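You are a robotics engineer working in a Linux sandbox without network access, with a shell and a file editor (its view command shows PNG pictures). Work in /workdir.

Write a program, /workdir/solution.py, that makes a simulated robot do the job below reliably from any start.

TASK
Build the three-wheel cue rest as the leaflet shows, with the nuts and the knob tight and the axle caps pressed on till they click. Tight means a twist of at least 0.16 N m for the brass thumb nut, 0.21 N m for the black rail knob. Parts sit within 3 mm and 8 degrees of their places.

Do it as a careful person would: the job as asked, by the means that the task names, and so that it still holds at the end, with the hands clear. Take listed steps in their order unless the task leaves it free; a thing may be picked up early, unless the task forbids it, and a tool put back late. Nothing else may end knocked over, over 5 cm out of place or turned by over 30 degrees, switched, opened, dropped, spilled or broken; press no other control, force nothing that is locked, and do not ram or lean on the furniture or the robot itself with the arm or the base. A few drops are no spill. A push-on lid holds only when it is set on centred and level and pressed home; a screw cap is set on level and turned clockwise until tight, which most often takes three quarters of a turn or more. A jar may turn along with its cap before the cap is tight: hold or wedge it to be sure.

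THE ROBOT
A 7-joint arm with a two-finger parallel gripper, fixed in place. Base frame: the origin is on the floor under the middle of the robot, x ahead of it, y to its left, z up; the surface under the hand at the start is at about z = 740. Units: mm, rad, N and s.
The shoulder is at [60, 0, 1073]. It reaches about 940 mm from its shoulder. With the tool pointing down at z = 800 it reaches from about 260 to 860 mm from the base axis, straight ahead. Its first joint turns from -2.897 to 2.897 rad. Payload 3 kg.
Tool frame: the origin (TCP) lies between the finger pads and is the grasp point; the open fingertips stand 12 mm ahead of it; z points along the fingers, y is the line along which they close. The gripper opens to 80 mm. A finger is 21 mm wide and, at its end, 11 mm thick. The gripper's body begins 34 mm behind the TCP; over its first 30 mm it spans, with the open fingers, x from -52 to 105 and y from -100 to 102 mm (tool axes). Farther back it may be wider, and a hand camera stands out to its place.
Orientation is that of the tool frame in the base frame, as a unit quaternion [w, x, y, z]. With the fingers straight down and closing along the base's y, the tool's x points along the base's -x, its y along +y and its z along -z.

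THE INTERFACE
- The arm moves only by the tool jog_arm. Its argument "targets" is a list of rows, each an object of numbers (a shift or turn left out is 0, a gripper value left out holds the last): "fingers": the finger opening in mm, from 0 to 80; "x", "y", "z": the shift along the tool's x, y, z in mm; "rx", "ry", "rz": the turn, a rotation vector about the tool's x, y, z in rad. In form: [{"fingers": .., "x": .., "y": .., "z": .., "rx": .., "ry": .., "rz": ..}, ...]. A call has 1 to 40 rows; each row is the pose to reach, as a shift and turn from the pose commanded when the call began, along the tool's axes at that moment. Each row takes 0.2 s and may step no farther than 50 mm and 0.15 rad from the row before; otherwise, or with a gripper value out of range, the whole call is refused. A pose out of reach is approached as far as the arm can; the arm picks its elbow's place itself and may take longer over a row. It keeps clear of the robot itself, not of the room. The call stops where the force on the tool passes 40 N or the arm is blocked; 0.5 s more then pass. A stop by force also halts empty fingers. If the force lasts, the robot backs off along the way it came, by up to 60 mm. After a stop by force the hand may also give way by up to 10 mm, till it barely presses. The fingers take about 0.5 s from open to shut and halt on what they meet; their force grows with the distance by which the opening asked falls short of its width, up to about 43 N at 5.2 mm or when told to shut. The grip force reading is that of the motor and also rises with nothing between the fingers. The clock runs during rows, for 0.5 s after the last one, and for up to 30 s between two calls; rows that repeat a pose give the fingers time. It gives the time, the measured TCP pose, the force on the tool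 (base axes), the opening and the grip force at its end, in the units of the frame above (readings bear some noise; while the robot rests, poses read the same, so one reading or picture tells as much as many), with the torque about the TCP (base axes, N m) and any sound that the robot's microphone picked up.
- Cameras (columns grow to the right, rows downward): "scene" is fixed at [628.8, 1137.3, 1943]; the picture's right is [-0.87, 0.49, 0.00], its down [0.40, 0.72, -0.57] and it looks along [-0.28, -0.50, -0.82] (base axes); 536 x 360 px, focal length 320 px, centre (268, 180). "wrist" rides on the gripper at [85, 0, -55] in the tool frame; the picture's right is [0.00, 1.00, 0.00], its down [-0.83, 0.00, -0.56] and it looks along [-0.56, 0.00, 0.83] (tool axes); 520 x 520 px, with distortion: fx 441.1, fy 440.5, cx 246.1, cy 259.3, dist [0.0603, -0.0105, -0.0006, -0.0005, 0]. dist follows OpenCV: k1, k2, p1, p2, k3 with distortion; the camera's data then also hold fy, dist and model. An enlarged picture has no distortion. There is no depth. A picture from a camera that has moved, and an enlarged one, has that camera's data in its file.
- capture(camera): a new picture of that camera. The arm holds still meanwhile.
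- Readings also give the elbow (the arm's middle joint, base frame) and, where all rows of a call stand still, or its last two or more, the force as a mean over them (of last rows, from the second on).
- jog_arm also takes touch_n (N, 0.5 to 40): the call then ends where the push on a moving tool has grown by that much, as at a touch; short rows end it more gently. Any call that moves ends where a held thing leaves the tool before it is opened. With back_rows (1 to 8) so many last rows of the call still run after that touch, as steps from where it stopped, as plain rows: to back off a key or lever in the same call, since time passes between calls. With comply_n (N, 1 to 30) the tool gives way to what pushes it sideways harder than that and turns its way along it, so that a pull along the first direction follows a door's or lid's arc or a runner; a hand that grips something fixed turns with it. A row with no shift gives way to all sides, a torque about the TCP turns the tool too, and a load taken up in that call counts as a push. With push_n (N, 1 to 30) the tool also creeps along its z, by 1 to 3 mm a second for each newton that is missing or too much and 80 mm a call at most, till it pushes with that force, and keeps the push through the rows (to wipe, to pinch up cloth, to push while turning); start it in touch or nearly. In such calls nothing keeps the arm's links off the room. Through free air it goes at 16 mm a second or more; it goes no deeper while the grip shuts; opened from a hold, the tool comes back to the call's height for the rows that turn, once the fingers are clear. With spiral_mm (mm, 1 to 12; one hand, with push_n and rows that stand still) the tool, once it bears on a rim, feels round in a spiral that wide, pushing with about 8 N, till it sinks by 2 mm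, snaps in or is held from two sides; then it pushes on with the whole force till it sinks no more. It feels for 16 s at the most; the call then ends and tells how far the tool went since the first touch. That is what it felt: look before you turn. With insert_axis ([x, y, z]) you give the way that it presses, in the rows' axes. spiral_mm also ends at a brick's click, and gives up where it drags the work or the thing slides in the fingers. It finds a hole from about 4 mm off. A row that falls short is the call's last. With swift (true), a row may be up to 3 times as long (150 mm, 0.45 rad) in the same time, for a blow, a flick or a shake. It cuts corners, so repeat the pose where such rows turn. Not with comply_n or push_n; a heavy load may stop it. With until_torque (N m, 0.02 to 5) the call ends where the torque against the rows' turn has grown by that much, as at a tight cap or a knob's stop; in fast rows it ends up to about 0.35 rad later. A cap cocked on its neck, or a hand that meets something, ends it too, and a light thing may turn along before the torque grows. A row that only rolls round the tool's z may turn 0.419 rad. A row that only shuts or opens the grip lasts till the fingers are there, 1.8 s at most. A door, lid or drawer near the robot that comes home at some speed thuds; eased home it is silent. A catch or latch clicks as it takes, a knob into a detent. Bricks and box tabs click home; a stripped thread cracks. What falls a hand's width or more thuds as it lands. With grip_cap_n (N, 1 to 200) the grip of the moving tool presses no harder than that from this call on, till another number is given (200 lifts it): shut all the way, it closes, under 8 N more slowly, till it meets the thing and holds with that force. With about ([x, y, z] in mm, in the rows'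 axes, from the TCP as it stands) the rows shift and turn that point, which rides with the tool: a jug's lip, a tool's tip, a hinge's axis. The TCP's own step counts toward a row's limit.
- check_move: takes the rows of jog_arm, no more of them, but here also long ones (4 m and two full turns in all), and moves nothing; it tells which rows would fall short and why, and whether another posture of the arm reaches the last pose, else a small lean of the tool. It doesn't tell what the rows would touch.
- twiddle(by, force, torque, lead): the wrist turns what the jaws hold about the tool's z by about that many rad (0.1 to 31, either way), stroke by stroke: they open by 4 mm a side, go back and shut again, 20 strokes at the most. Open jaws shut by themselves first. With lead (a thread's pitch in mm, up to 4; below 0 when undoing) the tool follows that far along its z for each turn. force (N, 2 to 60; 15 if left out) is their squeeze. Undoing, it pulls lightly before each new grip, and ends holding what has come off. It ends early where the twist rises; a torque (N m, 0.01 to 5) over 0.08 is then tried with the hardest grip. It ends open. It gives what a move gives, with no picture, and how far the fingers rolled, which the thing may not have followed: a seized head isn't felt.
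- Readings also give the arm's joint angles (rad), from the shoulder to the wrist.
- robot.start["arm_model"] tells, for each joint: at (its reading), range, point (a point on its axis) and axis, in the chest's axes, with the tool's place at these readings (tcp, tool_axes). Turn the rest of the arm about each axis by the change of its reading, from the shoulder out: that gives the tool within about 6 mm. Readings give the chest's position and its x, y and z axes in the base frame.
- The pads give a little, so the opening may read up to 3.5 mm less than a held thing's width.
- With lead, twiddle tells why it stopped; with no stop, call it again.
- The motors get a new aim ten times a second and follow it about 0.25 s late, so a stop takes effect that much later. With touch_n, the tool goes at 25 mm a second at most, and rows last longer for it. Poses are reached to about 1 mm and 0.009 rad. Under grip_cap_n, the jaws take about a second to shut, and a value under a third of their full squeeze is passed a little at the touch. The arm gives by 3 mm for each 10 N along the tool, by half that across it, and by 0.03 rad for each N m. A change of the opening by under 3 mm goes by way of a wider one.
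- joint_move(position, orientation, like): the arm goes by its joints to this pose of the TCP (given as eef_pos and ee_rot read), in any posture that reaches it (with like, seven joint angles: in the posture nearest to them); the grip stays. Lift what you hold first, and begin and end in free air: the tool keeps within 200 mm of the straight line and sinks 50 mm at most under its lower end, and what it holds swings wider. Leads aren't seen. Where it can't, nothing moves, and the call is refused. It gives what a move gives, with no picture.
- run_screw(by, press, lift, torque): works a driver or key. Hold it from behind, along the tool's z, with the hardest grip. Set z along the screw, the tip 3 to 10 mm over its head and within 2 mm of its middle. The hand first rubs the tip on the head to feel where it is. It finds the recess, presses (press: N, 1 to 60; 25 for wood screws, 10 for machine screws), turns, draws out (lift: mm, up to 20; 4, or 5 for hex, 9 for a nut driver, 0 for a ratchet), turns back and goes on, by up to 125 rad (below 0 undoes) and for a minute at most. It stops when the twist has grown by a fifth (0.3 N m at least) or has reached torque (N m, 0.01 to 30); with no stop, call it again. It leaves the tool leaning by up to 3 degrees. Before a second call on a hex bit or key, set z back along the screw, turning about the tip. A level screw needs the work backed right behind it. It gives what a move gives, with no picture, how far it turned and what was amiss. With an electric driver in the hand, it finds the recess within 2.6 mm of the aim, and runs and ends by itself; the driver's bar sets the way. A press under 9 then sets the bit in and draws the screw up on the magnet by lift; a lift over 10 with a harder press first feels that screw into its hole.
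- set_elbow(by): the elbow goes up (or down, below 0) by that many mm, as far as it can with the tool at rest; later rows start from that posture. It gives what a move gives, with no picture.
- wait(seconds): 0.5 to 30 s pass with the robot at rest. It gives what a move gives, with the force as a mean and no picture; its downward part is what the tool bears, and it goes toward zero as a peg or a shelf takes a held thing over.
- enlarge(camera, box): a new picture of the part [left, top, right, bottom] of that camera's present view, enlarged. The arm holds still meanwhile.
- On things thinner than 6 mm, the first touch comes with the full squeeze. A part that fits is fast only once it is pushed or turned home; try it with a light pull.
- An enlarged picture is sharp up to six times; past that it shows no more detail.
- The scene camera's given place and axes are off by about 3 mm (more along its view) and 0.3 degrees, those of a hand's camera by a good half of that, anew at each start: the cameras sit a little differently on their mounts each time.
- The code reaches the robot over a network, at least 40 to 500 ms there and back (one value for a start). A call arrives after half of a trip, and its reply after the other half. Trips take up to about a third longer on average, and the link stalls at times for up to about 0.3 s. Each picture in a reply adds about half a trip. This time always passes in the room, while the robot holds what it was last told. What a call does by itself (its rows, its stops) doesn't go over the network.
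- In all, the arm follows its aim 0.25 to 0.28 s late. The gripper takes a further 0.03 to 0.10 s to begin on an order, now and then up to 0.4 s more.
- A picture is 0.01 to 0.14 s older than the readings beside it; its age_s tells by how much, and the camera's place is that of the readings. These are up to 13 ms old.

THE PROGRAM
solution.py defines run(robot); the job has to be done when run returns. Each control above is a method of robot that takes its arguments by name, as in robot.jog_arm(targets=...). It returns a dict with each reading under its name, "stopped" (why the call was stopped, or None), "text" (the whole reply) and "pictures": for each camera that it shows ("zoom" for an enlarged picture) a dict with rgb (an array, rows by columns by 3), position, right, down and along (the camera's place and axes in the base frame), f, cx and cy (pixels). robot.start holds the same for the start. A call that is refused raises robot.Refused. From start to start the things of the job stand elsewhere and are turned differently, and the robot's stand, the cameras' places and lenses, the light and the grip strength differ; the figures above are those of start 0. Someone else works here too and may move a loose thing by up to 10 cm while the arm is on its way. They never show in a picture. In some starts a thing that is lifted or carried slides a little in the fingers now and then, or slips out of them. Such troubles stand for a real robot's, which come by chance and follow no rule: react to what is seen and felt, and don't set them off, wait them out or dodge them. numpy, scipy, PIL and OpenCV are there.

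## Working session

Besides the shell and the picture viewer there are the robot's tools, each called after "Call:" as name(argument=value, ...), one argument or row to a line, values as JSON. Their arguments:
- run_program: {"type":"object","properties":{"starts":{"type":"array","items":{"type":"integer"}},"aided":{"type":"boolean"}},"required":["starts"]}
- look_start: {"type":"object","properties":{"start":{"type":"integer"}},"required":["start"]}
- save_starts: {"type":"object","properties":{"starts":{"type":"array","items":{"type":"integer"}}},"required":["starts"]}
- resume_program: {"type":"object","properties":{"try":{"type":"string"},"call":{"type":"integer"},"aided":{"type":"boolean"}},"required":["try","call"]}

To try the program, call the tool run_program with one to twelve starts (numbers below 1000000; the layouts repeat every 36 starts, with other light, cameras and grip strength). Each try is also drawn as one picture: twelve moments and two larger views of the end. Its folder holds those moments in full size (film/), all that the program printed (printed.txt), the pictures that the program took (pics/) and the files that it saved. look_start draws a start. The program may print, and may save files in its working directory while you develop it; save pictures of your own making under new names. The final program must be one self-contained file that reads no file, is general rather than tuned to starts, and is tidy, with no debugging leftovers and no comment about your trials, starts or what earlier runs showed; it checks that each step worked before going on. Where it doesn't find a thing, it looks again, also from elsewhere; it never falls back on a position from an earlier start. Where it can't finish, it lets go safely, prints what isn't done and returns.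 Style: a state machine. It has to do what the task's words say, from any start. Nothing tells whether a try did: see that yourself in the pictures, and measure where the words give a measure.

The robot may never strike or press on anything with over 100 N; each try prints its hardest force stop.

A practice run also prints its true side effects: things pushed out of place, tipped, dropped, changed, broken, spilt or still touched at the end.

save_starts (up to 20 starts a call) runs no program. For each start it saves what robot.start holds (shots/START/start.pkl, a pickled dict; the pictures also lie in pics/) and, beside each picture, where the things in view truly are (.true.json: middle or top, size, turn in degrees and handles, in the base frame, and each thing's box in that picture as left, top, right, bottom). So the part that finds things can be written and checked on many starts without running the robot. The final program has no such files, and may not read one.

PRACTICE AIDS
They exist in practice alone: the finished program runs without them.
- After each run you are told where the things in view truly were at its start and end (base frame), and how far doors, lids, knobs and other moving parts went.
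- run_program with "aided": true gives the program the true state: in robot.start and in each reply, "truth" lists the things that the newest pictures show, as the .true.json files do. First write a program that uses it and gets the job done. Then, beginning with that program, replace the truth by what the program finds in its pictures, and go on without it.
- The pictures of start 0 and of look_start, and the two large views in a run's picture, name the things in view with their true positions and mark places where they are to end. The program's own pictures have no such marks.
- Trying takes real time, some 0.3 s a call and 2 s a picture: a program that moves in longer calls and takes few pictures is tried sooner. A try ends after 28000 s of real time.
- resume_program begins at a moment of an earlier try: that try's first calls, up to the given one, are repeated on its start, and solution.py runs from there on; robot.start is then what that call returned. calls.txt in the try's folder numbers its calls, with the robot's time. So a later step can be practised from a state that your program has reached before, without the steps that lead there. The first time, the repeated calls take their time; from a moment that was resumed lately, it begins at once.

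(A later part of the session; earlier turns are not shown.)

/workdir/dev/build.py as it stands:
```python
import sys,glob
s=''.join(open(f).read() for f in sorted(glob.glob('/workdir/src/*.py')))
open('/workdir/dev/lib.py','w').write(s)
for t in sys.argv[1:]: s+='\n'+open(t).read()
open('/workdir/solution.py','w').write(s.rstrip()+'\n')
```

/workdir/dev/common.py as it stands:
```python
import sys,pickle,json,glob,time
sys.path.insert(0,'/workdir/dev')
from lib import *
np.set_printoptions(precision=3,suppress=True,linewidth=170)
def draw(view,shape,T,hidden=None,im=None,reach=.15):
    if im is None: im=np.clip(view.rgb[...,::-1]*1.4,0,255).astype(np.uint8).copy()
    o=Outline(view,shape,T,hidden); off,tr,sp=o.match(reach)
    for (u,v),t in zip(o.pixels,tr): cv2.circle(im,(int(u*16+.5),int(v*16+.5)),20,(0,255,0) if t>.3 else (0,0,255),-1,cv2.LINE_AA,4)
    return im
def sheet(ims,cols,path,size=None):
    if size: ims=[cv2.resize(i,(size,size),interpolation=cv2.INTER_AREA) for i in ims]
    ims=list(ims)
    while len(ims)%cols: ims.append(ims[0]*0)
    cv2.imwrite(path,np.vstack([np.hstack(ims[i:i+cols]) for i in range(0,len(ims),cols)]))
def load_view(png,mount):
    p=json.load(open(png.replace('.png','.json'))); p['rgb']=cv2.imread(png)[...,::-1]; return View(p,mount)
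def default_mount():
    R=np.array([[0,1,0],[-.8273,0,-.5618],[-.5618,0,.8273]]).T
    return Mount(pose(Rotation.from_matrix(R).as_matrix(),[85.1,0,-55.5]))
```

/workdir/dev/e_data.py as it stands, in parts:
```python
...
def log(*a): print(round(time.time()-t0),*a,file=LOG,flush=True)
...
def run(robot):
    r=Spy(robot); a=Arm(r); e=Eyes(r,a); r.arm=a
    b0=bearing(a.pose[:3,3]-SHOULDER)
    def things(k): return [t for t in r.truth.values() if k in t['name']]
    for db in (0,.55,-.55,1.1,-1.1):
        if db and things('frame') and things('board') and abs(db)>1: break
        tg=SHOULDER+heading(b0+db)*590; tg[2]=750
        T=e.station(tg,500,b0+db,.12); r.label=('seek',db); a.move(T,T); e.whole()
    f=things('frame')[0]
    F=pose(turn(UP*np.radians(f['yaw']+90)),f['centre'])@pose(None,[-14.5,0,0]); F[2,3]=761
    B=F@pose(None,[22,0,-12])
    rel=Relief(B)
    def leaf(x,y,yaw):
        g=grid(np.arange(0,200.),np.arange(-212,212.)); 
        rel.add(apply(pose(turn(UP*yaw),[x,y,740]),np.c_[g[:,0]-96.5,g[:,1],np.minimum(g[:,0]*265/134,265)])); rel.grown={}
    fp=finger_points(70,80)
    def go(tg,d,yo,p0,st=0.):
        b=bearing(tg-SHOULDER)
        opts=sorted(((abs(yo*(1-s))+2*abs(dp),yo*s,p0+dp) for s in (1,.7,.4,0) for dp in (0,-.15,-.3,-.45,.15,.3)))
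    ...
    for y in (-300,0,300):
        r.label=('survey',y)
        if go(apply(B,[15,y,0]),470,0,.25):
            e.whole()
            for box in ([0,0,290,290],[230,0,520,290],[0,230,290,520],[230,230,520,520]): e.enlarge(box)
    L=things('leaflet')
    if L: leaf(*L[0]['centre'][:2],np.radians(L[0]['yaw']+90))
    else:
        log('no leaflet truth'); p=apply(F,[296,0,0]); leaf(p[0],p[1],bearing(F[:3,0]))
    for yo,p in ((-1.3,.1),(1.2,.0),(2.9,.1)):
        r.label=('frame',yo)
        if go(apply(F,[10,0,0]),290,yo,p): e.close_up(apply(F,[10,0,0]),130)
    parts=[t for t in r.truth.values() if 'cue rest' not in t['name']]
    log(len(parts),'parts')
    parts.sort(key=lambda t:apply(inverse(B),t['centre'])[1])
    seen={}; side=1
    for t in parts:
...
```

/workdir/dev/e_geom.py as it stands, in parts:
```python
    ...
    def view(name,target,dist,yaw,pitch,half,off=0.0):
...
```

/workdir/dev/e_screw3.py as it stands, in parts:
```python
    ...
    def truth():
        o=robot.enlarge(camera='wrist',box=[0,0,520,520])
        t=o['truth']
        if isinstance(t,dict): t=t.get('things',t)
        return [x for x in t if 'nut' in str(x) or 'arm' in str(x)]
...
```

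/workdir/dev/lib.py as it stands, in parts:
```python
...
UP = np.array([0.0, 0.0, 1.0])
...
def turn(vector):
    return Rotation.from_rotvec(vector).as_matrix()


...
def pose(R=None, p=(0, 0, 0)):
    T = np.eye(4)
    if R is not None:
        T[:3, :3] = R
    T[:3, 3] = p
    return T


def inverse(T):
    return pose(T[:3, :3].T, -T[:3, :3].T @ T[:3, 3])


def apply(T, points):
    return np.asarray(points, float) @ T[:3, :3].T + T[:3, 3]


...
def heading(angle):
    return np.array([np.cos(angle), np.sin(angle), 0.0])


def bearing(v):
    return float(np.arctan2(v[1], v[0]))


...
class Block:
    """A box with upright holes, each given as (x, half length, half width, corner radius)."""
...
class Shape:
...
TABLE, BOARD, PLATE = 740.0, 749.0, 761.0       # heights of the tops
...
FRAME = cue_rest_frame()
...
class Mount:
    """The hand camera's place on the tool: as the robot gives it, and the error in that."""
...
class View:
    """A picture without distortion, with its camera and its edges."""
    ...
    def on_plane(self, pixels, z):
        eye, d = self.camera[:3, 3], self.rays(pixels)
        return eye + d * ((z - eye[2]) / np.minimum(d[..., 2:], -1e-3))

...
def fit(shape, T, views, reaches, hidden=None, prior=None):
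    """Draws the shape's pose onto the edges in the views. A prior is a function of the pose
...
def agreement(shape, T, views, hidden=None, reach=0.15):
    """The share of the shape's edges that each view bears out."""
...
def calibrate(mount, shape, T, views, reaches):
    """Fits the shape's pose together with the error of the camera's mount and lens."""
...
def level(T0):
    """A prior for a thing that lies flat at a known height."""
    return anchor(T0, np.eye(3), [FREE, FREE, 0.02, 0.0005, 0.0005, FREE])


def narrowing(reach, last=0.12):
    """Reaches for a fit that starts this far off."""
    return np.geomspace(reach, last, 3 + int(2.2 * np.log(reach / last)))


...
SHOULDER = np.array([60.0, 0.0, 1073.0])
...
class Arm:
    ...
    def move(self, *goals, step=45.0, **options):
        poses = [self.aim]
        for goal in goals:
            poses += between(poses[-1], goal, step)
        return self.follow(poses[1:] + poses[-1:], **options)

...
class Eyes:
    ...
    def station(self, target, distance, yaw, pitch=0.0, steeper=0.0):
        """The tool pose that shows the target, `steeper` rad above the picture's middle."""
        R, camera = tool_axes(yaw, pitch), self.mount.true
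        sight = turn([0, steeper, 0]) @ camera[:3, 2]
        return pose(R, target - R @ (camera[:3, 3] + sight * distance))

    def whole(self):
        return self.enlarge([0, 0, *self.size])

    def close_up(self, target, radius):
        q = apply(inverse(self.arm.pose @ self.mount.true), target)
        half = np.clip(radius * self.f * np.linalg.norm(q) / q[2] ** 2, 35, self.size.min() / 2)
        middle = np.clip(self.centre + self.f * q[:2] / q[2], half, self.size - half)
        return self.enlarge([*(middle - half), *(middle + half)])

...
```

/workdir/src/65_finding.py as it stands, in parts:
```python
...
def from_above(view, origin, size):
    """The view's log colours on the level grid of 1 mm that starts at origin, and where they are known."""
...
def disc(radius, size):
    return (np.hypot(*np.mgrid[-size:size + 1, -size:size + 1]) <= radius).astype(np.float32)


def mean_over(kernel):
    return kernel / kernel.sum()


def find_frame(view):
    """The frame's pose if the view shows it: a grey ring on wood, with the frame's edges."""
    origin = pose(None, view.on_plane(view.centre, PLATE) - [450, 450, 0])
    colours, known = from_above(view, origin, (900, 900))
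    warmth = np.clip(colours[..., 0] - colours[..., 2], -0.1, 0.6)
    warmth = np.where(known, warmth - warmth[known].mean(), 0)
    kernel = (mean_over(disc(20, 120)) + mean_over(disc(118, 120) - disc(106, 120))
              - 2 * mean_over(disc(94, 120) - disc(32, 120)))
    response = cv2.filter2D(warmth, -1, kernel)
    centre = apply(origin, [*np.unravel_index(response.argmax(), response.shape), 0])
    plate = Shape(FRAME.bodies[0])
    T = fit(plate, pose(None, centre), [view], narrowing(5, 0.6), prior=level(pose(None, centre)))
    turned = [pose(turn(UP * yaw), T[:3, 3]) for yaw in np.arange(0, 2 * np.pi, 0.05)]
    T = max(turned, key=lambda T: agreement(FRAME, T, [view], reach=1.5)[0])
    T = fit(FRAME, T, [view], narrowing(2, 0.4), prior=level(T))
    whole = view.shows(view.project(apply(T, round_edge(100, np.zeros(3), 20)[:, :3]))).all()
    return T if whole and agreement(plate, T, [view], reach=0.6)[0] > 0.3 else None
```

View /workdir/tmp/a.jpg

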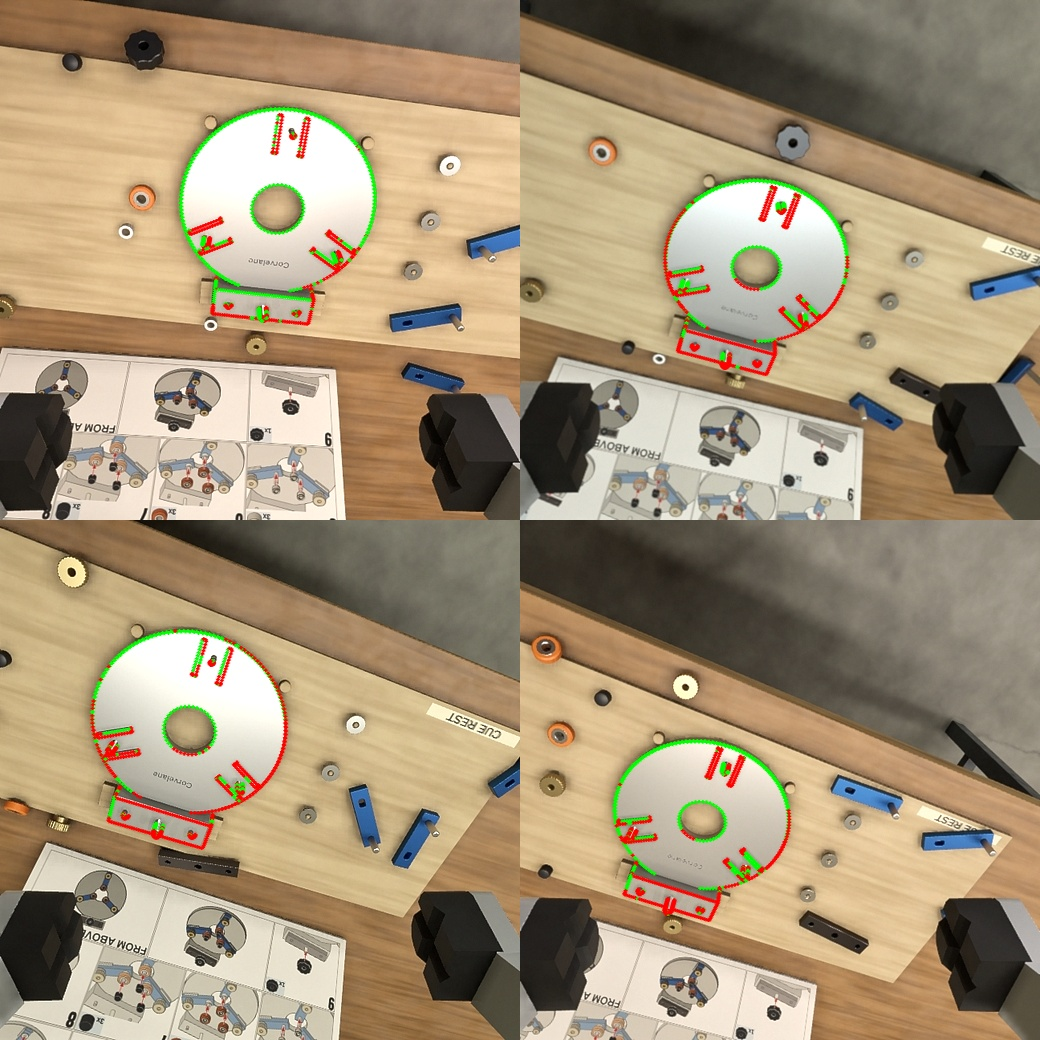

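```bash
cd /workdir && python3 - <<'E'
s=open('/workdir/src/65_finding.py').read()
a=s.index('def find_frame(view):')
s=s[:a]+'''def grey_ring(view):
    """The middle of what looks like the frame's plate, a grey ring on wood, or None."""
    origin = pose(None, view.on_plane(view.centre, PLATE) - [450, 450, 0])
    colours, known = from_above(view, origin, (900, 900))
    warmth = np.clip(colours[..., 0] - colours[..., 2], -0.1, 0.6)
    warmth = np.where(known, warmth - warmth[known].mean(), 0)
    hole, plate, rim = (cv2.filter2D(warmth, -1, mean_over(disc(outer, 120) - disc(inner, 120)))
                        for inner, outer in ((-1, 20), (32, 94), (106, 118)))
    response = np.minimum(hole, rim) - plate
    return apply(origin, [*np.unravel_index(response.argmax(), response.shape), 0]) if response.max() > 0.12 else None


def frame_near(view, middle):
    """The frame's pose from a view that shows all of it, or None."""
    plate, T = Shape(FRAME.bodies[0]), pose(None, middle)
    T = fit(plate, T, [view], narrowing(8, 0.5), prior=level(T))
    turned = [pose(turn(UP * yaw), T[:3, 3]) for yaw in np.arange(0, 2 * np.pi, 0.04)]
    T = max(turned, key=lambda T: agreement(FRAME, T, [view], reach=1.2)[0])
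    T = fit(FRAME, T, [view], narrowing(2, 0.3), prior=level(T))
    return T if agreement(plate, T, [view], reach=0.5)[0] > 0.3 else None
'''
open('/workdir/src/65_finding.py','w').write(s)
s=open('/workdir/dev/e_data.py').read()
a=s.index("    for db in (0,.55"); b=s.index("    B=F@pose")
s=s[:a]+'''    for db in (0,.5,-.5,1.,-1.):
        tg=SHOULDER+heading(b0+db)*590; tg[2]=750
        T=e.station(tg,500,b0+db,.12); r.label=('seek',db); a.move(T,T); m=grey_ring(e.whole())
        if m is None: continue
        T=e.station(m,340,bearing(m-SHOULDER),.2); r.label=('frame',0); a.move(T,T,T); F=frame_near(e.close_up(m,160),m)
        log(db,m,F)
        if F is not None: break
'''+s[b:]
s=s.replace("p=apply(F,[296,0,0])","p=apply(F,[292,0,0])")
open('/workdir/dev/e_data.py','w').write(s)
E
python3 dev/build.py dev/e_data.py && python3 - <<'E'
import sys
sys.path.insert(0,'/workdir/dev')
from common import *
for s in (0,5,8,14):
    for f in sorted(glob.glob(f'/workdir/runs/012_start{s}/pics/*zoom.png'))[:5]:
        v=load_view(f,default_mount()); print(s,grey_ring(v))
E
```

```text
0 [ 491.005 -294.924  761.   ]
0 [ 492.187 -293.509  761.   ]
0 [ 547.126 -681.499  761.   ]
0 [ 490.787 -301.136  761.   ]
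0 None
5 None
5 [328.021 526.146 761.   ]
5 None
5 [-202.766 1026.487  761.   ]
5 None
8 [326.747 454.64  761.   ]
8 None
8 [334.792 452.692 761.   ]
8 None
8 None
14 [373.445 569.058 761.   ]
14 [366.162 571.505 761.   ]
14 None
14 None
14 None
```

Call:
run_program(
  starts=[1,2,3,4,5,6,7,8,9,10,11,12],
  aided=true,
)

```text
start 1: the program ran to its end; ended at 99 s after 115 calls; force stops 0; side effects: none; picture: runs/013_start1/film.png
truly, at the start (base frame, mm): blue slide arm middle [71.0, 499.0, 766.0], turned -60.0 degrees; wide steel washer middle [102.0, 527.0, 758.0], turned -45.0 degrees; orange rest wheel middle [539.0, 327.0, 754.0], turned -91.0 degrees; blue slide arm middle [2.0, 712.0, 764.0], turned -80.0 degrees; wide steel washer middle [145.0, 569.0, 758.0], turned -45.0 degrees; white nylon spacer middle [383.0, 181.0, 753.0], turned 73.0 degrees; orange rest wheel middle [539.0, 186.0, 745.0], turned -146.0 degrees; blue slide arm middle [136.0, 764.0, 766.0], turned -140.0 degrees; wide steel washer middle [187.0, 612.0, 758.0], turned -45.0 degrees; white nylon spacer middle [516.0, 422.0, 753.0], turned 30.0 degrees; orange rest wheel middle [507.0, 134.0, 745.0], turned -67.0 degrees; rail clamp bar middle [216.0, 705.0, 754.0], turned 150.0 degrees; brass thumb nut middle [409.0, 304.0, 756.0], turned -89.0 degrees; black axle cap middle [440.0, 417.0, 754.0], turned -135.0 degrees; brass thumb nut middle [305.0, 288.0, 756.0], turned -73.0 degrees; black axle cap middle [629.0, 196.0, 745.0], turned -121.0 degrees
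truly, at the end (base frame, mm): blue slide arm middle [71.0, 499.0, 766.0], turned -60.0 degrees; orange rest wheel middle [539.0, 327.0, 754.0], turned -91.0 degrees; blue slide arm middle [2.0, 712.0, 764.0], turned -80.0 degrees; orange rest wheel middle [539.0, 186.0, 745.0], turned -146.0 degrees; blue slide arm middle [136.0, 764.0, 766.0], turned -140.0 degrees; orange rest wheel middle [507.0, 134.0, 745.0], turned -67.0 degrees; rail clamp bar middle [216.0, 705.0, 754.0], turned 150.0 degrees; brass thumb nut middle [409.0, 304.0, 756.0], turned -89.0 degrees; brass thumb nut middle [305.0, 288.0, 756.0], turned -73.0 degrees; brass thumb nut middle [464.0, 257.0, 756.0], turned 111.0 degrees; black rail knob middle [647.0, 417.0, 749.0], turned 44.0 degrees; cue rest frame middle [273.0, 471.0, 773.0], turned -45.0 degrees; cue rest board middle [278.0, 476.0, 750.0], turned -45.0 degrees; cue rest leaflet middle [421.0, 730.0, 873.0], turned -45.0 degrees

start 2: the program ran to its end; ended at 151 s after 155 calls; force stops 0; side effects: none; picture: runs/013_start2/film.png
truly, at the start (base frame, mm): blue slide arm middle [540.0, 506.0, 757.0], turned 176.0 degrees; wide steel washer middle [495.0, 300.0, 758.0], turned -90.0 degrees; white nylon spacer middle [743.0, 116.0, 744.0], turned -43.0 degrees; orange rest wheel middle [419.0, 13.0, 745.0], turned 157.0 degrees; blue slide arm middle [437.0, 367.0, 766.0], turned -9.0 degrees; wide steel washer middle [555.0, 300.0, 758.0], turned -90.0 degrees; orange rest wheel middle [412.0, -159.0, 745.0], turned -169.0 degrees; blue slide arm middle [429.0, 452.0, 763.0], turned 70.0 degrees; wide steel washer middle [615.0, 300.0, 758.0], turned -90.0 degrees; white nylon spacer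 middle [413.0, 199.0, 744.0], turned -99.0 degrees; orange rest wheel middle [737.0, 164.0, 745.0], turned 88.0 degrees; rail clamp bar middle [657.0, 473.0, 754.0], turned -55.0 degrees; brass thumb nut middle [708.0, -165.0, 756.0], turned 38.0 degrees; brass thumb nut middle [548.0, -288.0, 748.0], turned 137.0 degrees; black rail knob middle [640.0, -21.0, 758.0], turned -153.0 degrees
truly, at the end (base frame, mm): blue slide arm middle [540.0, 506.0, 757.0], turned 176.0 degrees; orange rest wheel middle [419.0, 13.0, 745.0], turned 157.0 degrees; blue slide arm middle [437.0, 367.0, 766.0], turned -9.0 degrees; orange rest wheel middle [412.0, -159.0, 745.0], turned -169.0 degrees; blue slide arm middle [429.0, 452.0, 763.0], turned 70.0 degrees; rail clamp bar middle [657.0, 473.0, 754.0], turned -55.0 degrees; brass thumb nut middle [708.0, -165.0, 756.0], turned 38.0 degrees; brass thumb nut middle [548.0, -288.0, 748.0], turned 137.0 degrees; black rail knob middle [640.0, -21.0, 758.0], turned -153.0 degrees; cue rest frame middle [576.0, 140.0, 773.0], turned -90.0 degrees; cue rest board middle [583.0, 140.0, 750.0], turned -90.0 degrees

start 3: the program ran to its end; ended at 122 s after 122 calls; force stops 0; side effects: none; picture: runs/013_start3/film.png
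truly, at the start (base frame, mm): blue slide arm middle [156.0, 794.0, 765.0], turned 140.0 degrees; white nylon spacer middle [556.0, 127.0, 744.0], turned 107.0 degrees; orange rest wheel middle [498.0, 215.0, 754.0], turned 27.0 degrees; blue slide arm middle [155.0, 721.0, 766.0], turned 142.0 degrees; white nylon spacer middle [634.0, 170.0, 744.0], turned 134.0 degrees; orange rest wheel middle [688.0, 220.0, 745.0], turned 158.0 degrees; blue slide arm middle [275.0, 686.0, 766.0], turned -127.0 degrees; white nylon spacer middle [433.0, 343.0, 753.0], turned 15.0 degrees; rail clamp bar middle [161.0, 537.0, 754.0], turned 113.0 degrees; brass thumb nut middle [676.0, 372.0, 756.0], turned -7.0 degrees; black axle cap middle [710.0, 309.0, 745.0], turned -53.0 degrees; brass thumb nut middle [353.0, 309.0, 748.0], turned -151.0 degrees; black axle cap middle [491.0, 410.0, 754.0], turned -85.0 degrees; brass thumb nut middle [408.0, 292.0, 756.0], turned 108.0 degrees; black axle cap middle [564.0, 395.0, 754.0], turned -120.0 degrees; black rail knob middle [619.0, 412.0, 758.0], turned -10.0 degrees
truly, at the end (base frame, mm): blue slide arm middle [156.0, 794.0, 765.0], turned 140.0 degrees; blue slide arm middle [155.0, 721.0, 766.0], turned 142.0 degrees; blue slide arm middle [275.0, 686.0, 766.0], turned -127.0 degrees; rail clamp bar middle [161.0, 537.0, 754.0], turned 113.0 degrees; cue rest frame middle [379.0, 506.0, 773.0], turned -45.0 degrees; cue rest board middle [384.0, 511.0, 750.0], turned -45.0 degrees

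start 4: the program ran to its end; ended at 131 s after 131 calls; force stops 0; side effects: none; picture: runs/013_start4/film.png
truly, at the start (base frame, mm): blue slide arm middle [421.0, 178.0, 757.0], turned 98.0 degrees; white nylon spacer middle [640.0, -199.0, 753.0], turned -99.0 degrees; orange rest wheel middle [423.0, -140.0, 745.0], turned 109.0 degrees; blue slide arm middle [564.0, 427.0, 766.0], turned 78.0 degrees; orange rest wheel middle [436.0, -84.0, 751.0], turned -86.0 degrees; blue slide arm middle [503.0, 369.0, 766.0], turned -92.0 degrees; white nylon spacer middle [455.0, -237.0, 753.0], turned 5.0 degrees; orange rest wheel middle [412.0, -10.0, 745.0], turned -55.0 degrees; rail clamp bar middle [447.0, 400.0, 754.0], turned 82.0 degrees; brass thumb nut middle [700.0, -189.0, 756.0], turned -174.0 degrees; black axle cap middle [742.0, -7.0, 745.0], turned 75.0 degrees; brass thumb nut middle [652.0, -341.0, 748.0], turned 171.0 degrees; black axle cap middle [480.0, -81.0, 754.0], turned 39.0 degrees; brass thumb nut middle [676.0, -290.0, 748.0], turned 148.0 degrees; black axle cap middle [517.0, -185.0, 754.0], turned -126.0 degrees; black rail knob middle [593.0, -139.0, 758.0], turned -168.0 degrees
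truly, at the end (base frame, mm): blue slide arm middle [421.0, 178.0, 757.0], turned 98.0 degrees; blue slide arm middle [564.0, 427.0, 766.0], turned 78.0 degrees; blue slide arm middle [503.0, 369.0, 766.0], turned -92.0 degrees; rail clamp bar middle [447.0, 400.0, 754.0], turned 82.0 degrees; black rail knob middle [593.0, -139.0, 758.0], turned -168.0 degrees; cue rest frame middle [576.0, 90.0, 773.0], turned -90.0 degrees; cue rest board middle [583.0, 90.0, 750.0], turned -90.0 degrees; cue rest leaflet middle [868.0, 165.0, 873.0], turned -89.0 degrees

start 5: the program ran to its end; ended at 120 s after 148 calls; force stops 0; side effects: none; picture: runs/013_start5/film.png
truly, at the start (base frame, mm): blue slide arm middle [87.0, 675.0, 766.0], turned -9.0 degrees; white nylon spacer middle [567.0, 341.0, 753.0], turned -107.0 degrees; orange rest wheel middle [642.0, 410.0, 754.0], turned -113.0 degrees; blue slide arm middle [113.0, 835.0, 760.0], turned 38.0 degrees; orange rest wheel middle [450.0, 241.0, 752.0], turned 136.0 degrees; blue slide arm middle [288.0, 800.0, 766.0], turned 118.0 degrees; white nylon spacer middle [686.0, 378.0, 744.0], turned 147.0 degrees; orange rest wheel middle [412.0, 351.0, 754.0], turned 178.0 degrees; rail clamp bar middle [218.0, 791.0, 754.0], turned -56.0 degrees; brass thumb nut middle [682.0, 490.0, 748.0], turned 18.0 degrees; black axle cap middle [539.0, 199.0, 747.0], turned -21.0 degrees; brass thumb nut middle [577.0, 447.0, 756.0], turned 140.0 degrees; black axle cap middle [493.0, 192.0, 745.0], turned 118.0 degrees; black rail knob middle [240.0, 424.0, 749.0], turned 17.0 degrees; cue rest frame middle [343.0, 541.0, 773.0], turned -45.0 degrees; cue rest board middle [349.0, 547.0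, 750.0], turned -45.0 degrees
truly, at the end (base frame, mm): blue slide arm middle [87.0, 675.0, 766.0], turned -9.0 degrees; blue slide arm middle [113.0, 835.0, 760.0], turned 38.0 degrees; rail clamp bar middle [218.0, 791.0, 754.0], turned -56.0 degrees; black rail knob middle [240.0, 424.0, 749.0], turned 17.0 degrees; cue rest frame middle [343.0, 541.0, 773.0], turned -45.0 degrees; cue rest board middle [349.0, 547.0, 750.0], turned -45.0 degrees; cue rest leaflet middle [535.0, 758.0, 873.0], turned -44.0 degrees

start 6: the program ran to its end; ended at 135 s after 122 calls; force stops 0; side effects: none; picture: runs/013_start6/film.png
truly, at the start (base frame, mm): blue slide arm middle [210.0, 630.0, 766.0], turned 104.0 degrees; white nylon spacer middle [748.0, 348.0, 753.0], turned 8.0 degrees; orange rest wheel middle [568.0, 422.0, 754.0], turned -99.0 degrees; blue slide arm middle [311.0, 769.0, 766.0], turned 161.0 degrees; white nylon spacer middle [337.0, 384.0, 744.0], turned -174.0 degrees; orange rest wheel middle [680.0, 447.0, 754.0], turned -105.0 degrees; blue slide arm middle [155.0, 723.0, 764.0], turned -164.0 degrees; white nylon spacer middle [609.0, 229.0, 753.0], turned -15.0 degrees; orange rest wheel middle [491.0, 309.0, 754.0], turned 158.0 degrees; rail clamp bar middle [412.0, 773.0, 745.0], turned 130.0 degrees; brass thumb nut middle [700.0, 198.0, 748.0], turned 54.0 degrees; black axle cap middle [662.0, 137.0, 745.0], turned -171.0 degrees; brass thumb nut middle [542.0, 238.0, 756.0], turned 20.0 degrees; black axle cap middle [653.0, 548.0, 745.0], turned 13.0 degrees; brass thumb nut middle [600.0, 355.0, 756.0], turned 150.0 degrees; black axle cap middle [733.0, 281.0, 745.0], turned -67.0 degrees
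truly, at the end (base frame, mm): blue slide arm middle [210.0, 630.0, 766.0], turned 104.0 degrees; blue slide arm middle [311.0, 769.0, 766.0], turned 161.0 degrees; blue slide arm middle [155.0, 723.0, 764.0], turned -164.0 degrees; rail clamp bar middle [412.0, 773.0, 745.0], turned 130.0 degrees; black rail knob middle [618.0, 477.0, 758.0], turned 83.0 degrees; cue rest frame middle [449.0, 506.0, 773.0], turned -45.0 degrees; cue rest board middle [455.0, 511.0, 750.0], turned -45.0 degrees

start 7: the program ran to its end; ended at 143 s after 102 calls; force stops 0; side effects: none; picture: runs/013_start7/film.png
truly, at the start (base frame, mm): blue slide arm middle [94.0, 645.0, 766.0], turned 122.0 degrees; wide steel washer middle [208.0, 562.0, 758.0], turned -45.0 degrees; orange rest wheel middle [594.0, 168.0, 745.0], turned -18.0 degrees; blue slide arm middle [216.0, 662.0, 766.0], turned -37.0 degrees; wide steel washer middle [251.0, 605.0, 758.0], turned -45.0 degrees; orange rest wheel middle [566.0, 372.0, 754.0], turned 13.0 degrees; blue slide arm middle [221.0, 742.0, 766.0], turned -20.0 degrees; wide steel washer middle [293.0, 647.0, 758.0], turned -45.0 degrees; white nylon spacer middle [621.0, 303.0, 753.0], turned -156.0 degrees; orange rest wheel middle [513.0, 610.0, 745.0], turned -142.0 degrees; rail clamp bar middle [322.0, 768.0, 754.0], turned 139.0 degrees; brass thumb nut middle [572.0, 312.0, 756.0], turned -34.0 degrees; black axle cap middle [595.0, 259.0, 754.0], turned 137.0 degrees; brass thumb nut middle [428.0, 693.0, 748.0], turned 104.0 degrees; black axle cap middle [621.0, 390.0, 754.0], turned 41.0 degrees; brass thumb nut middle [485.0, 175.0, 748.0], turned -3.0 degrees
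truly, at the end (base frame, mm): blue slide arm middle [94.0, 645.0, 766.0], turned 122.0 degrees; wide steel washer middle [208.0, 562.0, 758.0], turned -45.0 degrees; orange rest wheel middle [594.0, 168.0, 745.0], turned -18.0 degrees; blue slide arm middle [216.0, 662.0, 766.0], turned -37.0 degrees; wide steel washer middle [251.0, 605.0, 758.0], turned -45.0 degrees; orange rest wheel middle [566.0, 372.0, 754.0], turned 13.0 degrees; blue slide arm middle [221.0, 742.0, 766.0], turned -20.0 degrees; wide steel washer middle [293.0, 647.0, 758.0], turned -45.0 degrees; orange rest wheel middle [513.0, 610.0, 745.0], turned -142.0 degrees; rail clamp bar middle [322.0, 768.0, 754.0], turned 139.0 degrees; brass thumb nut middle [572.0, 312.0, 756.0], turned -34.0 degrees; brass thumb nut middle [485.0, 175.0, 748.0], turned -3.0 degrees; black rail knob middle [561.0, 489.0, 758.0], turned -137.0 degrees; cue rest frame middle [379.0, 506.0, 773.0], turned -45.0 degrees; cue rest board middle [384.0, 511.0, 750.0], turned -45.0 degrees; cue rest leaflet middle [597.0, 717.0, 873.0], turned -47.0 degrees

start 8: the program ran to its end; ended at 176 s after 145 calls; force stops 0; side effects: none; picture: runs/013_start8/film.png
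truly, at the start (base frame, mm): blue slide arm middle [153.0, 698.0, 766.0], turned 48.0 degrees; white nylon spacer middle [625.0, 334.0, 753.0], turned -135.0 degrees; orange rest wheel middle [562.0, 465.0, 752.0], turned -96.0 degrees; white nylon spacer middle [556.0, 141.0, 744.0], turned -127.0 degrees; orange rest wheel middle [555.0, 327.0, 754.0], turned 133.0 degrees; blue slide arm middle [198.0, 642.0, 766.0], turned -96.0 degrees; white nylon spacer middle [603.0, 387.0, 753.0], turned -9.0 degrees; orange rest wheel middle [520.0, 359.0, 754.0], turned 34.0 degrees; rail clamp bar middle [407.0, 625.0, 752.0], turned 148.0 degrees; brass thumb nut middle [357.0, 285.0, 756.0], turned 180.0 degrees; black axle cap middle [405.0, 197.0, 745.0], turned -31.0 degrees; brass thumb nut middle [530.0, 503.0, 752.0], turned -91.0 degrees; black axle cap middle [467.0, 320.0, 754.0], turned 17.0 degrees; brass thumb nut middle [494.0, 159.0, 756.0], turned 104.0 degrees; black rail knob middle [627.0, 243.0, 750.0], turned 116.0 degrees; cue rest frame middle [343.0, 471.0, 773.0], turned -45.0 degrees
truly, at the end (base frame, mm): blue slide arm middle [153.0, 698.0, 766.0], turned 48.0 degrees; blue slide arm middle [16.0, 659.0, 764.0], turned 15.0 degrees; orange rest wheel middle [555.0, 327.0, 754.0], turned 133.0 degrees; blue slide arm middle [198.0, 642.0, 766.0], turned -96.0 degrees; orange rest wheel middle [520.0, 359.0, 754.0], turned 34.0 degrees; rail clamp bar middle [407.0, 625.0, 752.0], turned 148.0 degrees; brass thumb nut middle [357.0, 285.0, 756.0], turned 180.0 degrees; brass thumb nut middle [494.0, 159.0, 756.0], turned 104.0 degrees; black rail knob middle [627.0, 243.0, 750.0], turned 116.0 degrees; cue rest frame middle [343.0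, 471.0, 773.0], turned -45.0 degrees; cue rest board middle [349.0, 476.0, 750.0], turned -45.0 degrees

start 9: the program ran to its end; ended at 159 s after 123 calls; force stops 0; side effects: none; picture: runs/013_start9/film.png
truly, at the start (base frame, mm): blue slide arm middle [59.0, 744.0, 766.0], turned 43.0 degrees; white nylon spacer middle [675.0, 437.0, 747.0], turned 42.0 degrees; orange rest wheel middle [559.0, 448.0, 754.0], turned -113.0 degrees; blue slide arm middle [148.0, 649.0, 766.0], turned -147.0 degrees; white nylon spacer middle [590.0, 487.0, 753.0], turned -60.0 degrees; orange rest wheel middle [549.0, 341.0, 754.0], turned -121.0 degrees; blue slide arm middle [198.0, 822.0, 766.0], turned 73.0 degrees; white nylon spacer middle [216.0, 435.0, 744.0], turned -5.0 degrees; orange rest wheel middle [655.0, 237.0, 745.0], turned 34.0 degrees; rail clamp bar middle [134.0, 715.0, 754.0], turned -122.0 degrees; brass thumb nut middle [596.0, 366.0, 756.0], turned 55.0 degrees; black axle cap middle [339.0, 347.0, 745.0], turned -4.0 degrees; brass thumb nut middle [498.0, 234.0, 756.0], turned 75.0 degrees; black axle cap middle [646.0, 336.0, 745.0], turned 15.0 degrees; brass thumb nut middle [390.0, 346.0, 756.0], turned -47.0 degrees; black axle cap middle [615.0, 304.0, 745.0], turned 38.0 degrees
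truly, at the end (base frame, mm): blue slide arm middle [59.0, 744.0, 766.0], turned 43.0 degrees; blue slide arm middle [148.0, 649.0, 766.0], turned -147.0 degrees; blue slide arm middle [198.0, 822.0, 766.0], turned 73.0 degrees; rail clamp bar middle [134.0, 715.0, 754.0], turned -122.0 degrees; cue rest frame middle [343.0, 541.0, 773.0], turned -45.0 degrees; cue rest board middle [348.0, 547.0, 750.0], turned -45.0 degrees

start 10: the program ran to its end; ended at 129 s after 123 calls; force stops 0; side effects: none; picture: runs/013_start10/film.png
truly, at the start (base frame, mm): blue slide arm middle [53.0, 643.0, 757.0], turned -155.0 degrees; white nylon spacer middle [651.0, 261.0, 753.0], turned 10.0 degrees; orange rest wheel middle [510.0, 359.0, 754.0], turned -46.0 degrees; blue slide arm middle [295.0, 655.0, 766.0], turned 145.0 degrees; white nylon spacer middle [562.0, 427.0, 744.0], turned 36.0 degrees; orange rest wheel middle [540.0, 46.0, 745.0], turned 167.0 degrees; blue slide arm middle [191.0, 714.0, 766.0], turned -49.0 degrees; white nylon spacer middle [363.0, 209.0, 753.0], turned 29.0 degrees; orange rest wheel middle [435.0, 134.0, 754.0], turned -49.0 degrees; rail clamp bar middle [139.0, 575.0, 754.0], turned -40.0 degrees; brass thumb nut middle [501.0, 115.0, 756.0], turned -20.0 degrees; black axle cap middle [665.0, 214.0, 745.0], turned 44.0 degrees; brass thumb nut middle [430.0, 540.0, 748.0], turned -47.0 degrees; black axle cap middle [583.0, 294.0, 754.0], turned 150.0 degrees; brass thumb nut middle [428.0, 286.0, 756.0], turned -28.0 degrees; black axle cap middle [603.0, 88.0, 745.0], turned 146.0 degrees
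truly, at the end (base frame, mm): blue slide arm middle [53.0, 643.0, 757.0], turned -155.0 degrees; blue slide arm middle [295.0, 655.0, 766.0], turned 145.0 degrees; wide steel washer middle [216.0, 499.0, 758.0], turned -45.0 degrees; blue slide arm middle [191.0, 714.0, 766.0], turned -49.0 degrees; wide steel washer middle [258.0, 541.0, 758.0], turned -45.0 degrees; rail clamp bar middle [139.0, 575.0, 754.0], turned -40.0 degrees; black rail knob middle [517.0, 216.0, 758.0], turned -19.0 degrees; cue rest frame middle [343.0, 400.0, 773.0], turned -45.0 degrees; cue rest board middle [349.0, 405.0, 750.0], turned -45.0 degrees; cue rest leaflet middle [553.0, 623.0, 873.0], turned -45.0 degrees

start 11: the program ran to its end; ended at 125 s after 130 calls; force stops 0; side effects: none; picture: runs/013_start11/film.png
truly, at the start (base frame, mm): blue slide arm middle [522.0, 354.0, 757.0], turned 104.0 degrees; wide steel washer middle [595.0, 350.0, 758.0], turned -90.0 degrees; white nylon spacer middle [760.0, -23.0, 753.0], turned 114.0 degrees; orange rest wheel middle [748.0, 41.0, 754.0], turned -94.0 degrees; blue slide arm middle [556.0, 537.0, 766.0], turned 80.0 degrees; wide steel washer middle [655.0, 350.0, 758.0], turned -90.0 degrees; blue slide arm middle [631.0, 549.0, 765.0], turned 82.0 degrees; wide steel washer middle [715.0, 350.0, 758.0], turned -90.0 degrees; white nylon spacer middle [535.0, 31.0, 744.0], turned 79.0 degrees; rail clamp bar middle [801.0, 476.0, 754.0], turned -16.0 degrees; black axle cap middle [630.0, 21.0, 754.0], turned 134.0 degrees; black axle cap middle [618.0, 55.0, 754.0], turned -105.0 degrees; black axle cap middle [573.0, 68.0, 754.0], turned -33.0 degrees; black rail knob middle [820.0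, -144.0, 758.0], turned -149.0 degrees; cue rest frame middle [676.0, 190.0, 773.0], turned -90.0 degrees; cue rest board middle [683.0, 190.0, 750.0], turned -90.0 degrees
truly, at the end (base frame, mm): blue slide arm middle [522.0, 354.0, 757.0], turned 104.0 degrees; blue slide arm middle [556.0, 537.0, 766.0], turned 80.0 degrees; blue slide arm middle [631.0, 549.0, 765.0], turned 82.0 degrees; rail clamp bar middle [801.0, 476.0, 754.0], turned -16.0 degrees; cue rest frame middle [676.0, 190.0, 773.0], turned -90.0 degrees; cue rest board middle [683.0, 190.0, 750.0], turned -90.0 degrees

start 12: the program ran to its end; ended at 107 s after 115 calls; force stops 0; side effects: none; picture: runs/013_start12/film.png
truly, at the start (base frame, mm): blue slide arm middle [781.0, 41.0, 766.0], turned -130.0 degrees; wide steel washer middle [668.0, -103.0, 758.0], turned -135.0 degrees; blue slide arm middle [794.0, -61.0, 766.0], turned -28.0 degrees; wide steel washer middle [711.0, -145.0, 758.0], turned -135.0 degrees; blue slide arm middle [893.0, -190.0, 766.0], turned -106.0 degrees; wide steel washer middle [753.0, -187.0, 758.0], turned -135.0 degrees; rail clamp bar middle [870.0, -14.0, 751.0], turned -76.0 degrees; brass thumb nut middle [670.0, -420.0, 756.0], turned -93.0 degrees; black axle cap middle [420.0, -248.0, 745.0], turned 17.0 degrees; black rail knob middle [471.0, -561.0, 758.0], turned -16.0 degrees; cue rest frame middle [612.0, -273.0, 773.0], turned -135.0 degrees; cue rest board middle [617.0, -278.0, 750.0], turned -135.0 degrees
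truly, at the end (base frame, mm): blue slide arm middle [781.0, 41.0, 766.0], turned -130.0 degrees; blue slide arm middle [794.0, -61.0, 766.0], turned -28.0 degrees; rail clamp bar middle [870.0, -14.0, 751.0], turned -76.0 degrees; cue rest frame middle [612.0, -273.0, 773.0], turned -135.0 degrees; cue rest board middle [617.0, -278.0, 750.0], turned -135.0 degrees
```

```bash
cd /workdir; for d in runs/013_*; do echo $d $(grep -c alt $d/log.txt) $(grep -c "no station" $d/log.txt) $(grep -c "cannot" $d/log.txt) $(grep -c "move failed" $d/log.txt) $(grep parts $d/log.txt) $(tail -1 $d/log.txt); done; grep -h "^[0-9]*     " runs/013_*/log.txt | cut -c1-300 | head
```

```text
runs/013_start1 1 0 0 0 36 17 parts 101 done 98.8
runs/013_start10 3 0 0 0 32 19 parts 111 done 128.2
runs/013_start11 6 0 0 2 34 20 parts 108 done 124.1
runs/013_start12 8 0 0 0 31 20 parts 103 done 106.4
runs/013_start2 4 0 0 4 45 19 parts 139 done 150.9
runs/013_start3 2 0 0 0 34 20 parts 107 done 121.1
runs/013_start4 2 0 0 5 36 20 parts 118 done 130.5
runs/013_start5 13 0 0 0 37 20 parts 115 done 120.1
runs/013_start6 4 0 0 0 36 19 parts 113 done 134.1
runs/013_start7 3 0 0 7 48 18 parts 106 done 141.5
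runs/013_start8 6 0 0 0 48 20 parts 132 done 174.7
runs/013_start9 1 0 0 0 38 19 parts 126 done 157.7
9     ('seek', 1.0) ["out of reach, approached as far as the arm can: row 11 (row 11: the arm would meet the robot's body; short by 44.0 mm and 0.105 rad)"]
4     ('seek', 0.5) ["out of reach, approached as far as the arm can: row 3 (row 3: the arm would meet the robot's body; short by 21.0 mm and 0.052 rad)"]
```

```bash
cd /workdir
grep -h "move failed" runs/013_start{2,4,7,11}/log.txt | sed 's/np.float64//g' | cut -c1-170 | head -20; for s in 2 7 8 9; do echo == $s; grep -v "alt\|move failed" runs/013_start$s/log.txt | grep -v "^ \[" | cut -c1-150 | head -8; done
```

```text
29 move failed ('survey', 300) [ 526.8  384.6 1114.1] [ 527.78  380.89 1116.02]
41 move failed ('frame', 1.2) [566.8  59.6 947. ] [562.61  61.58 945.3 ]
82 move failed ('part', 'black axle cap', ((455.0), (-116.0), (754.0)), -0.8) [ 451.1 -111.3  857.2] [ 453.95 -114.26  855.84]
104 move failed ('part', 'orange rest wheel', ((737.0), (164.0), (745.0)), -0.8) [735.8 161.3 844. ] [734.97 164.05 846.84]
8 move failed ('survey', -300) [ 517.7 -175.2 1113. ] [ 514.95 -176.02 1116.31]
22 move failed ('survey', 300) [ 523.8  340.4 1114.1] [ 525.75  337.21 1116.28]
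49 move failed ('part', 'brass thumb nut', ((652.0), (-341.0), (748.0)), 0.8) [ 652.9 -343.3  848.2] [ 649.36 -341.89  849.86]
52 move failed ('part', 'white nylon spacer', ((455.0), (-237.0), (753.0)), 0.8) [ 451.7 -241.9  853.9] [ 452.34 -237.84  854.86]
59 move failed ('part', 'black axle cap', ((517.0), (-185.0), (754.0)), -0.8) [ 516.  -178.6  857.4] [ 515.83 -182.47  855.86]
16 move failed ('survey', -300) [ 528.6  267.3 1118.3] [ 530.67  264.15 1115.86]
24 move failed ('survey', 0) [ 351.2  443.2 1111. ] [ 347.53  443.32 1115.84]
32 move failed ('survey', 300) [ 166.   637.  1118.3] [ 168.68  641.06 1115.82]
46 move failed ('frame', 2.9) [420.4 546.4 949.9] [420.08 542.5  951.93]
50 move failed ('part', 'orange rest wheel', ((594.0), (168.0), (745.0)), 0.8) [582.3 181.2 853.4] [593.12 165.91 846.67]
88 move failed ('part', 'wide steel washer', ((293.0), (647.0), (758.0)), -0.8) [291.5 647.9 855.3] [291.   645.93 859.67]
101 move failed ('part', 'blue slide arm', ((216.0), (662.0), (766.0)), -0.8) [211.8 659.3 872.1] [214.13 660.71 867.67]
9 move failed ('survey', -300) [ 606.4  -98.9 1111.5] [ 608.09  -95.85 1115.93]
15 move failed ('survey', 0) [ 613.4  165.7 1120.8] [ 610.6   162.52 1115.92]
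== 2
9     ('seek', 1.0) ["out of reach, approached as far as the arm can: row 11 (row 11: the arm would meet the robot's body; short by 44.0 mm and 0.105 
15 -1.0 [553.11 139.4  761.  ] [[  1.     0.     0.   560.47]
35 no leaflet truth
45 19 parts
139 done 150.9
== 7
4     ('seek', 0.5) ["out of reach, approached as far as the arm can: row 3 (row 3: the arm would meet the robot's body; short by 21.0 mm and 0.052 ra
15 -0.5 [363.51 490.63 761.  ] [[  0.7   -0.71   0.   370.56]
38 no leaflet truth
48 18 parts
106 done 141.5
== 8
6 0 [326.75 454.64 761.  ] None
17 -0.5 [334.48 452.12 761.  ] [[  0.7   -0.71   0.   331.91]
38 no leaflet truth
48 20 parts
132 done 174.7
== 9
6 0 [322.95 531.   761.  ] [[  0.71  -0.71  -0.   328.57]
26 no leaflet truth
38 19 parts
126 done 157.7
```

```bash
cd /workdir && cat >> dev/common.py <<'E'
DATA={int(p.split('start')[1].split('/')[0]):p for p in sorted(glob.glob('/workdir/runs/01[2-9]_start*/data.pkl'))}
def load(s):
    pics,given,clock=pickle.load(open(DATA[s],'rb')); m=Mount(given); out=[]; truth={}
    for lab,p,tr,tcp in pics:
        out.append((lab,p,tcp))
        for t in tr: truth[(t['name'],tuple(t['centre']))]=t
    return out,m,list(truth.values())
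def mk(p,m):
    p=dict(p); p['rgb']=cv2.imdecode(p['rgb'],1); return View(p,m)
def bgr(v,g=1.3): return np.clip(v.rgb[...,::-1]*g,0,255).astype(np.uint8).copy()
E
python3 - <<'E'
import sys
sys.path.insert(0,'/workdir/dev')
from common import *
ims=[]
for s in (2,7,8):
    P,m,tr=load(s)
    for lab,p,tcp in P:
        if lab[0]=='seek' or lab==('frame',0): ims.append(bgr(mk(p,m))); print(s,lab)
sheet(ims,5,'/workdir/tmp/a.jpg',312)
E
```

```text
2 ('seek', 0)
2 ('seek', 0.5)
2 ('seek', -0.5)
2 ('seek', 1.0)
2 ('seek', -1.0)
2 ('frame', 0)
7 ('seek', 0)
7 ('seek', 0.5)
7 ('seek', -0.5)
7 ('frame', 0)
8 ('seek', 0)
8 ('frame', 0)
8 ('seek', 0.5)
8 ('seek', -0.5)
8 ('frame', 0)
```

View /workdir/tmp/a.jpg

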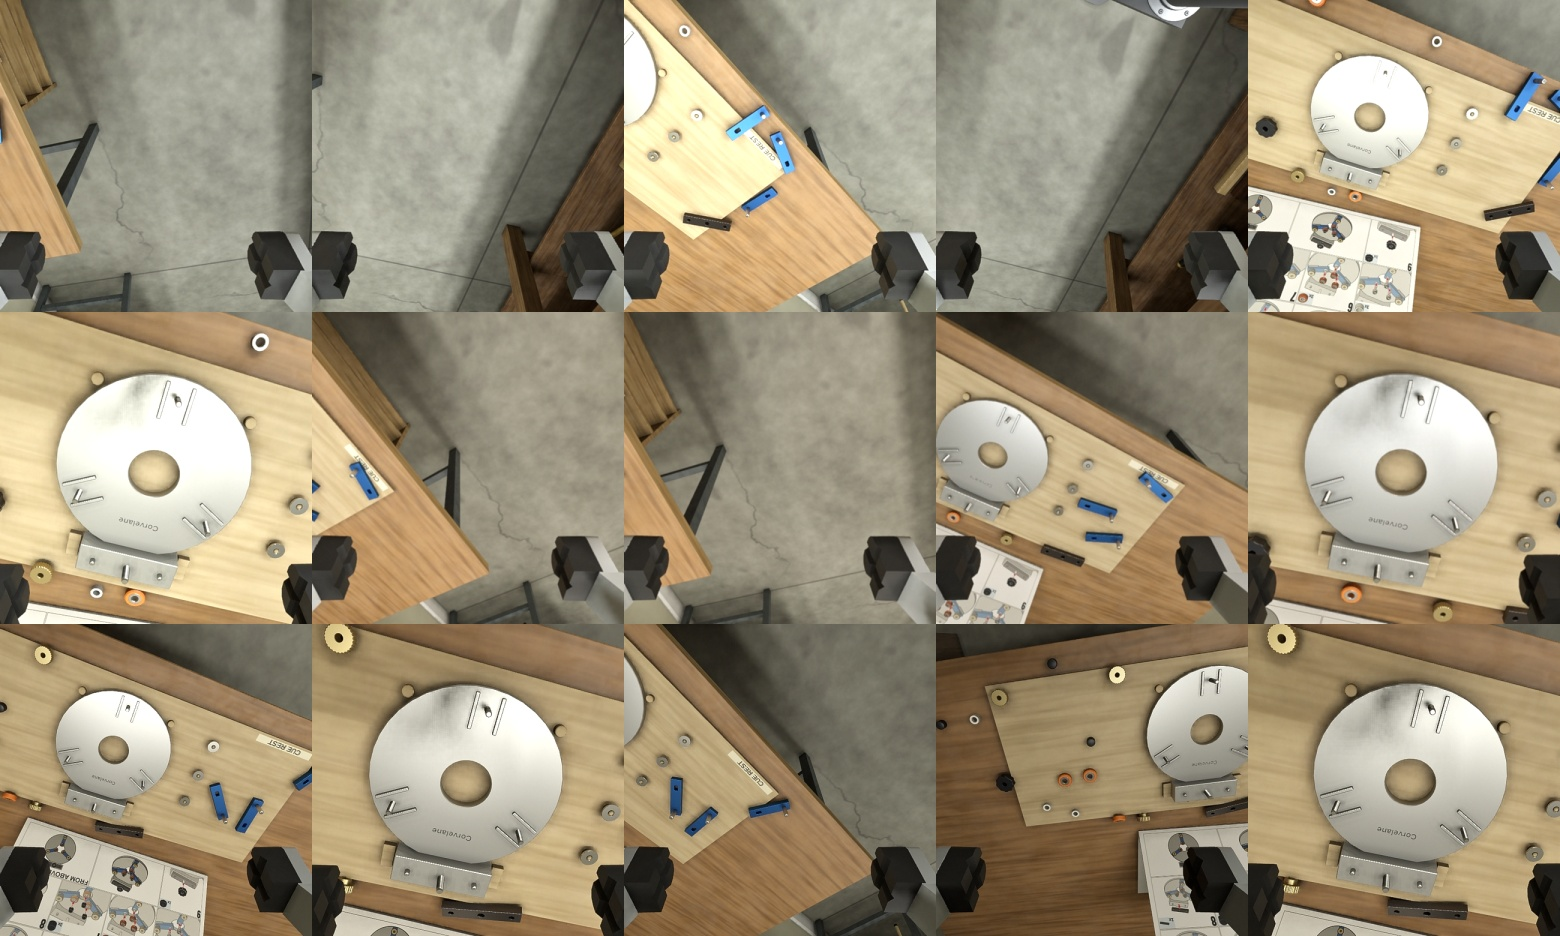

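```bash
cd /workdir && cat > dev/t_cal.py <<'E'
import sys
sys.path.insert(0,'/workdir/dev')
from common import *
plate=Shape(FRAME.bodies[0])
SLAB=Shape(Block((280,700,9),(0,0,-4.5),gap=6,slack=.3,feet=False))
res={}
for s in sorted(DATA):
    P,m,tr=load(s)
    fv=[mk(p,m) for l,p,t in P if l[0]=='frame']
    sv=[mk(p,m) for l,p,t in P if l[0]=='survey']
    seek=[mk(p,m) for l,p,t in P if l[0]=='seek']
    mid=grey_ring(seek[-1])
    n0=sum(l==('frame',0) for l,p,t in P)
    if n0:
        F=frame_near(fv[n0-1],mid); a0=[agreement(plate,F,fv[:n0],reach=.5)]
    else:
        F=frame_near(fv[0],mid); a0=0
    t=time.time()
    F=calibrate(m,FRAME,F,fv,narrowing(2,.2))
    B=F@pose(None,[22,0,-12]); B=pose(turn(UP*bearing(B[:3,0])),[*B[:2,3],749])
    B=fit(SLAB,B,sv,narrowing(3,.3),prior=level(B))
    D=inverse(B)@F
    print(s,a0,'F',F[:3,3],F[:2,2]*1000,'ag',agreement(FRAME,F,fv,reach=.25),'err',m.error[:3,3],round(m.scale,4),'FinB',D[:2,3],round(np.degrees(bearing(D[:3,0])),2),agreement(SLAB,B,sv,reach=.4).max(),round(time.time()-t,1))
    res[s]=(m.error,m.scale,F,B)
pickle.dump(res,open('/workdir/tmp/cal.pkl','wb'))
E
python3 dev/t_cal.py 2>&1 | cut -c1-230
```

```text
Traceback (most recent call last):
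  File "/workdir/dev/t_cal.py", line 19, in <module>
    F=calibrate(m,FRAME,F,fv,narrowing(2,.2))
  File "/workdir/dev/lib.py", line 397, in calibrate
    o = Outline(view, shape, T)
  File "/workdir/dev/lib.py", line 324, in __init__
    in_camera = inverse(view.camera) @ T
                ~~~~~~~~~~~~~~~~~~~~~^~~
ValueError: matmul: Input operand 1 does not have enough dimensions (has 0, gufunc core with signature (n?,k),(k,m?)->(n?,m?) requires 1)
```

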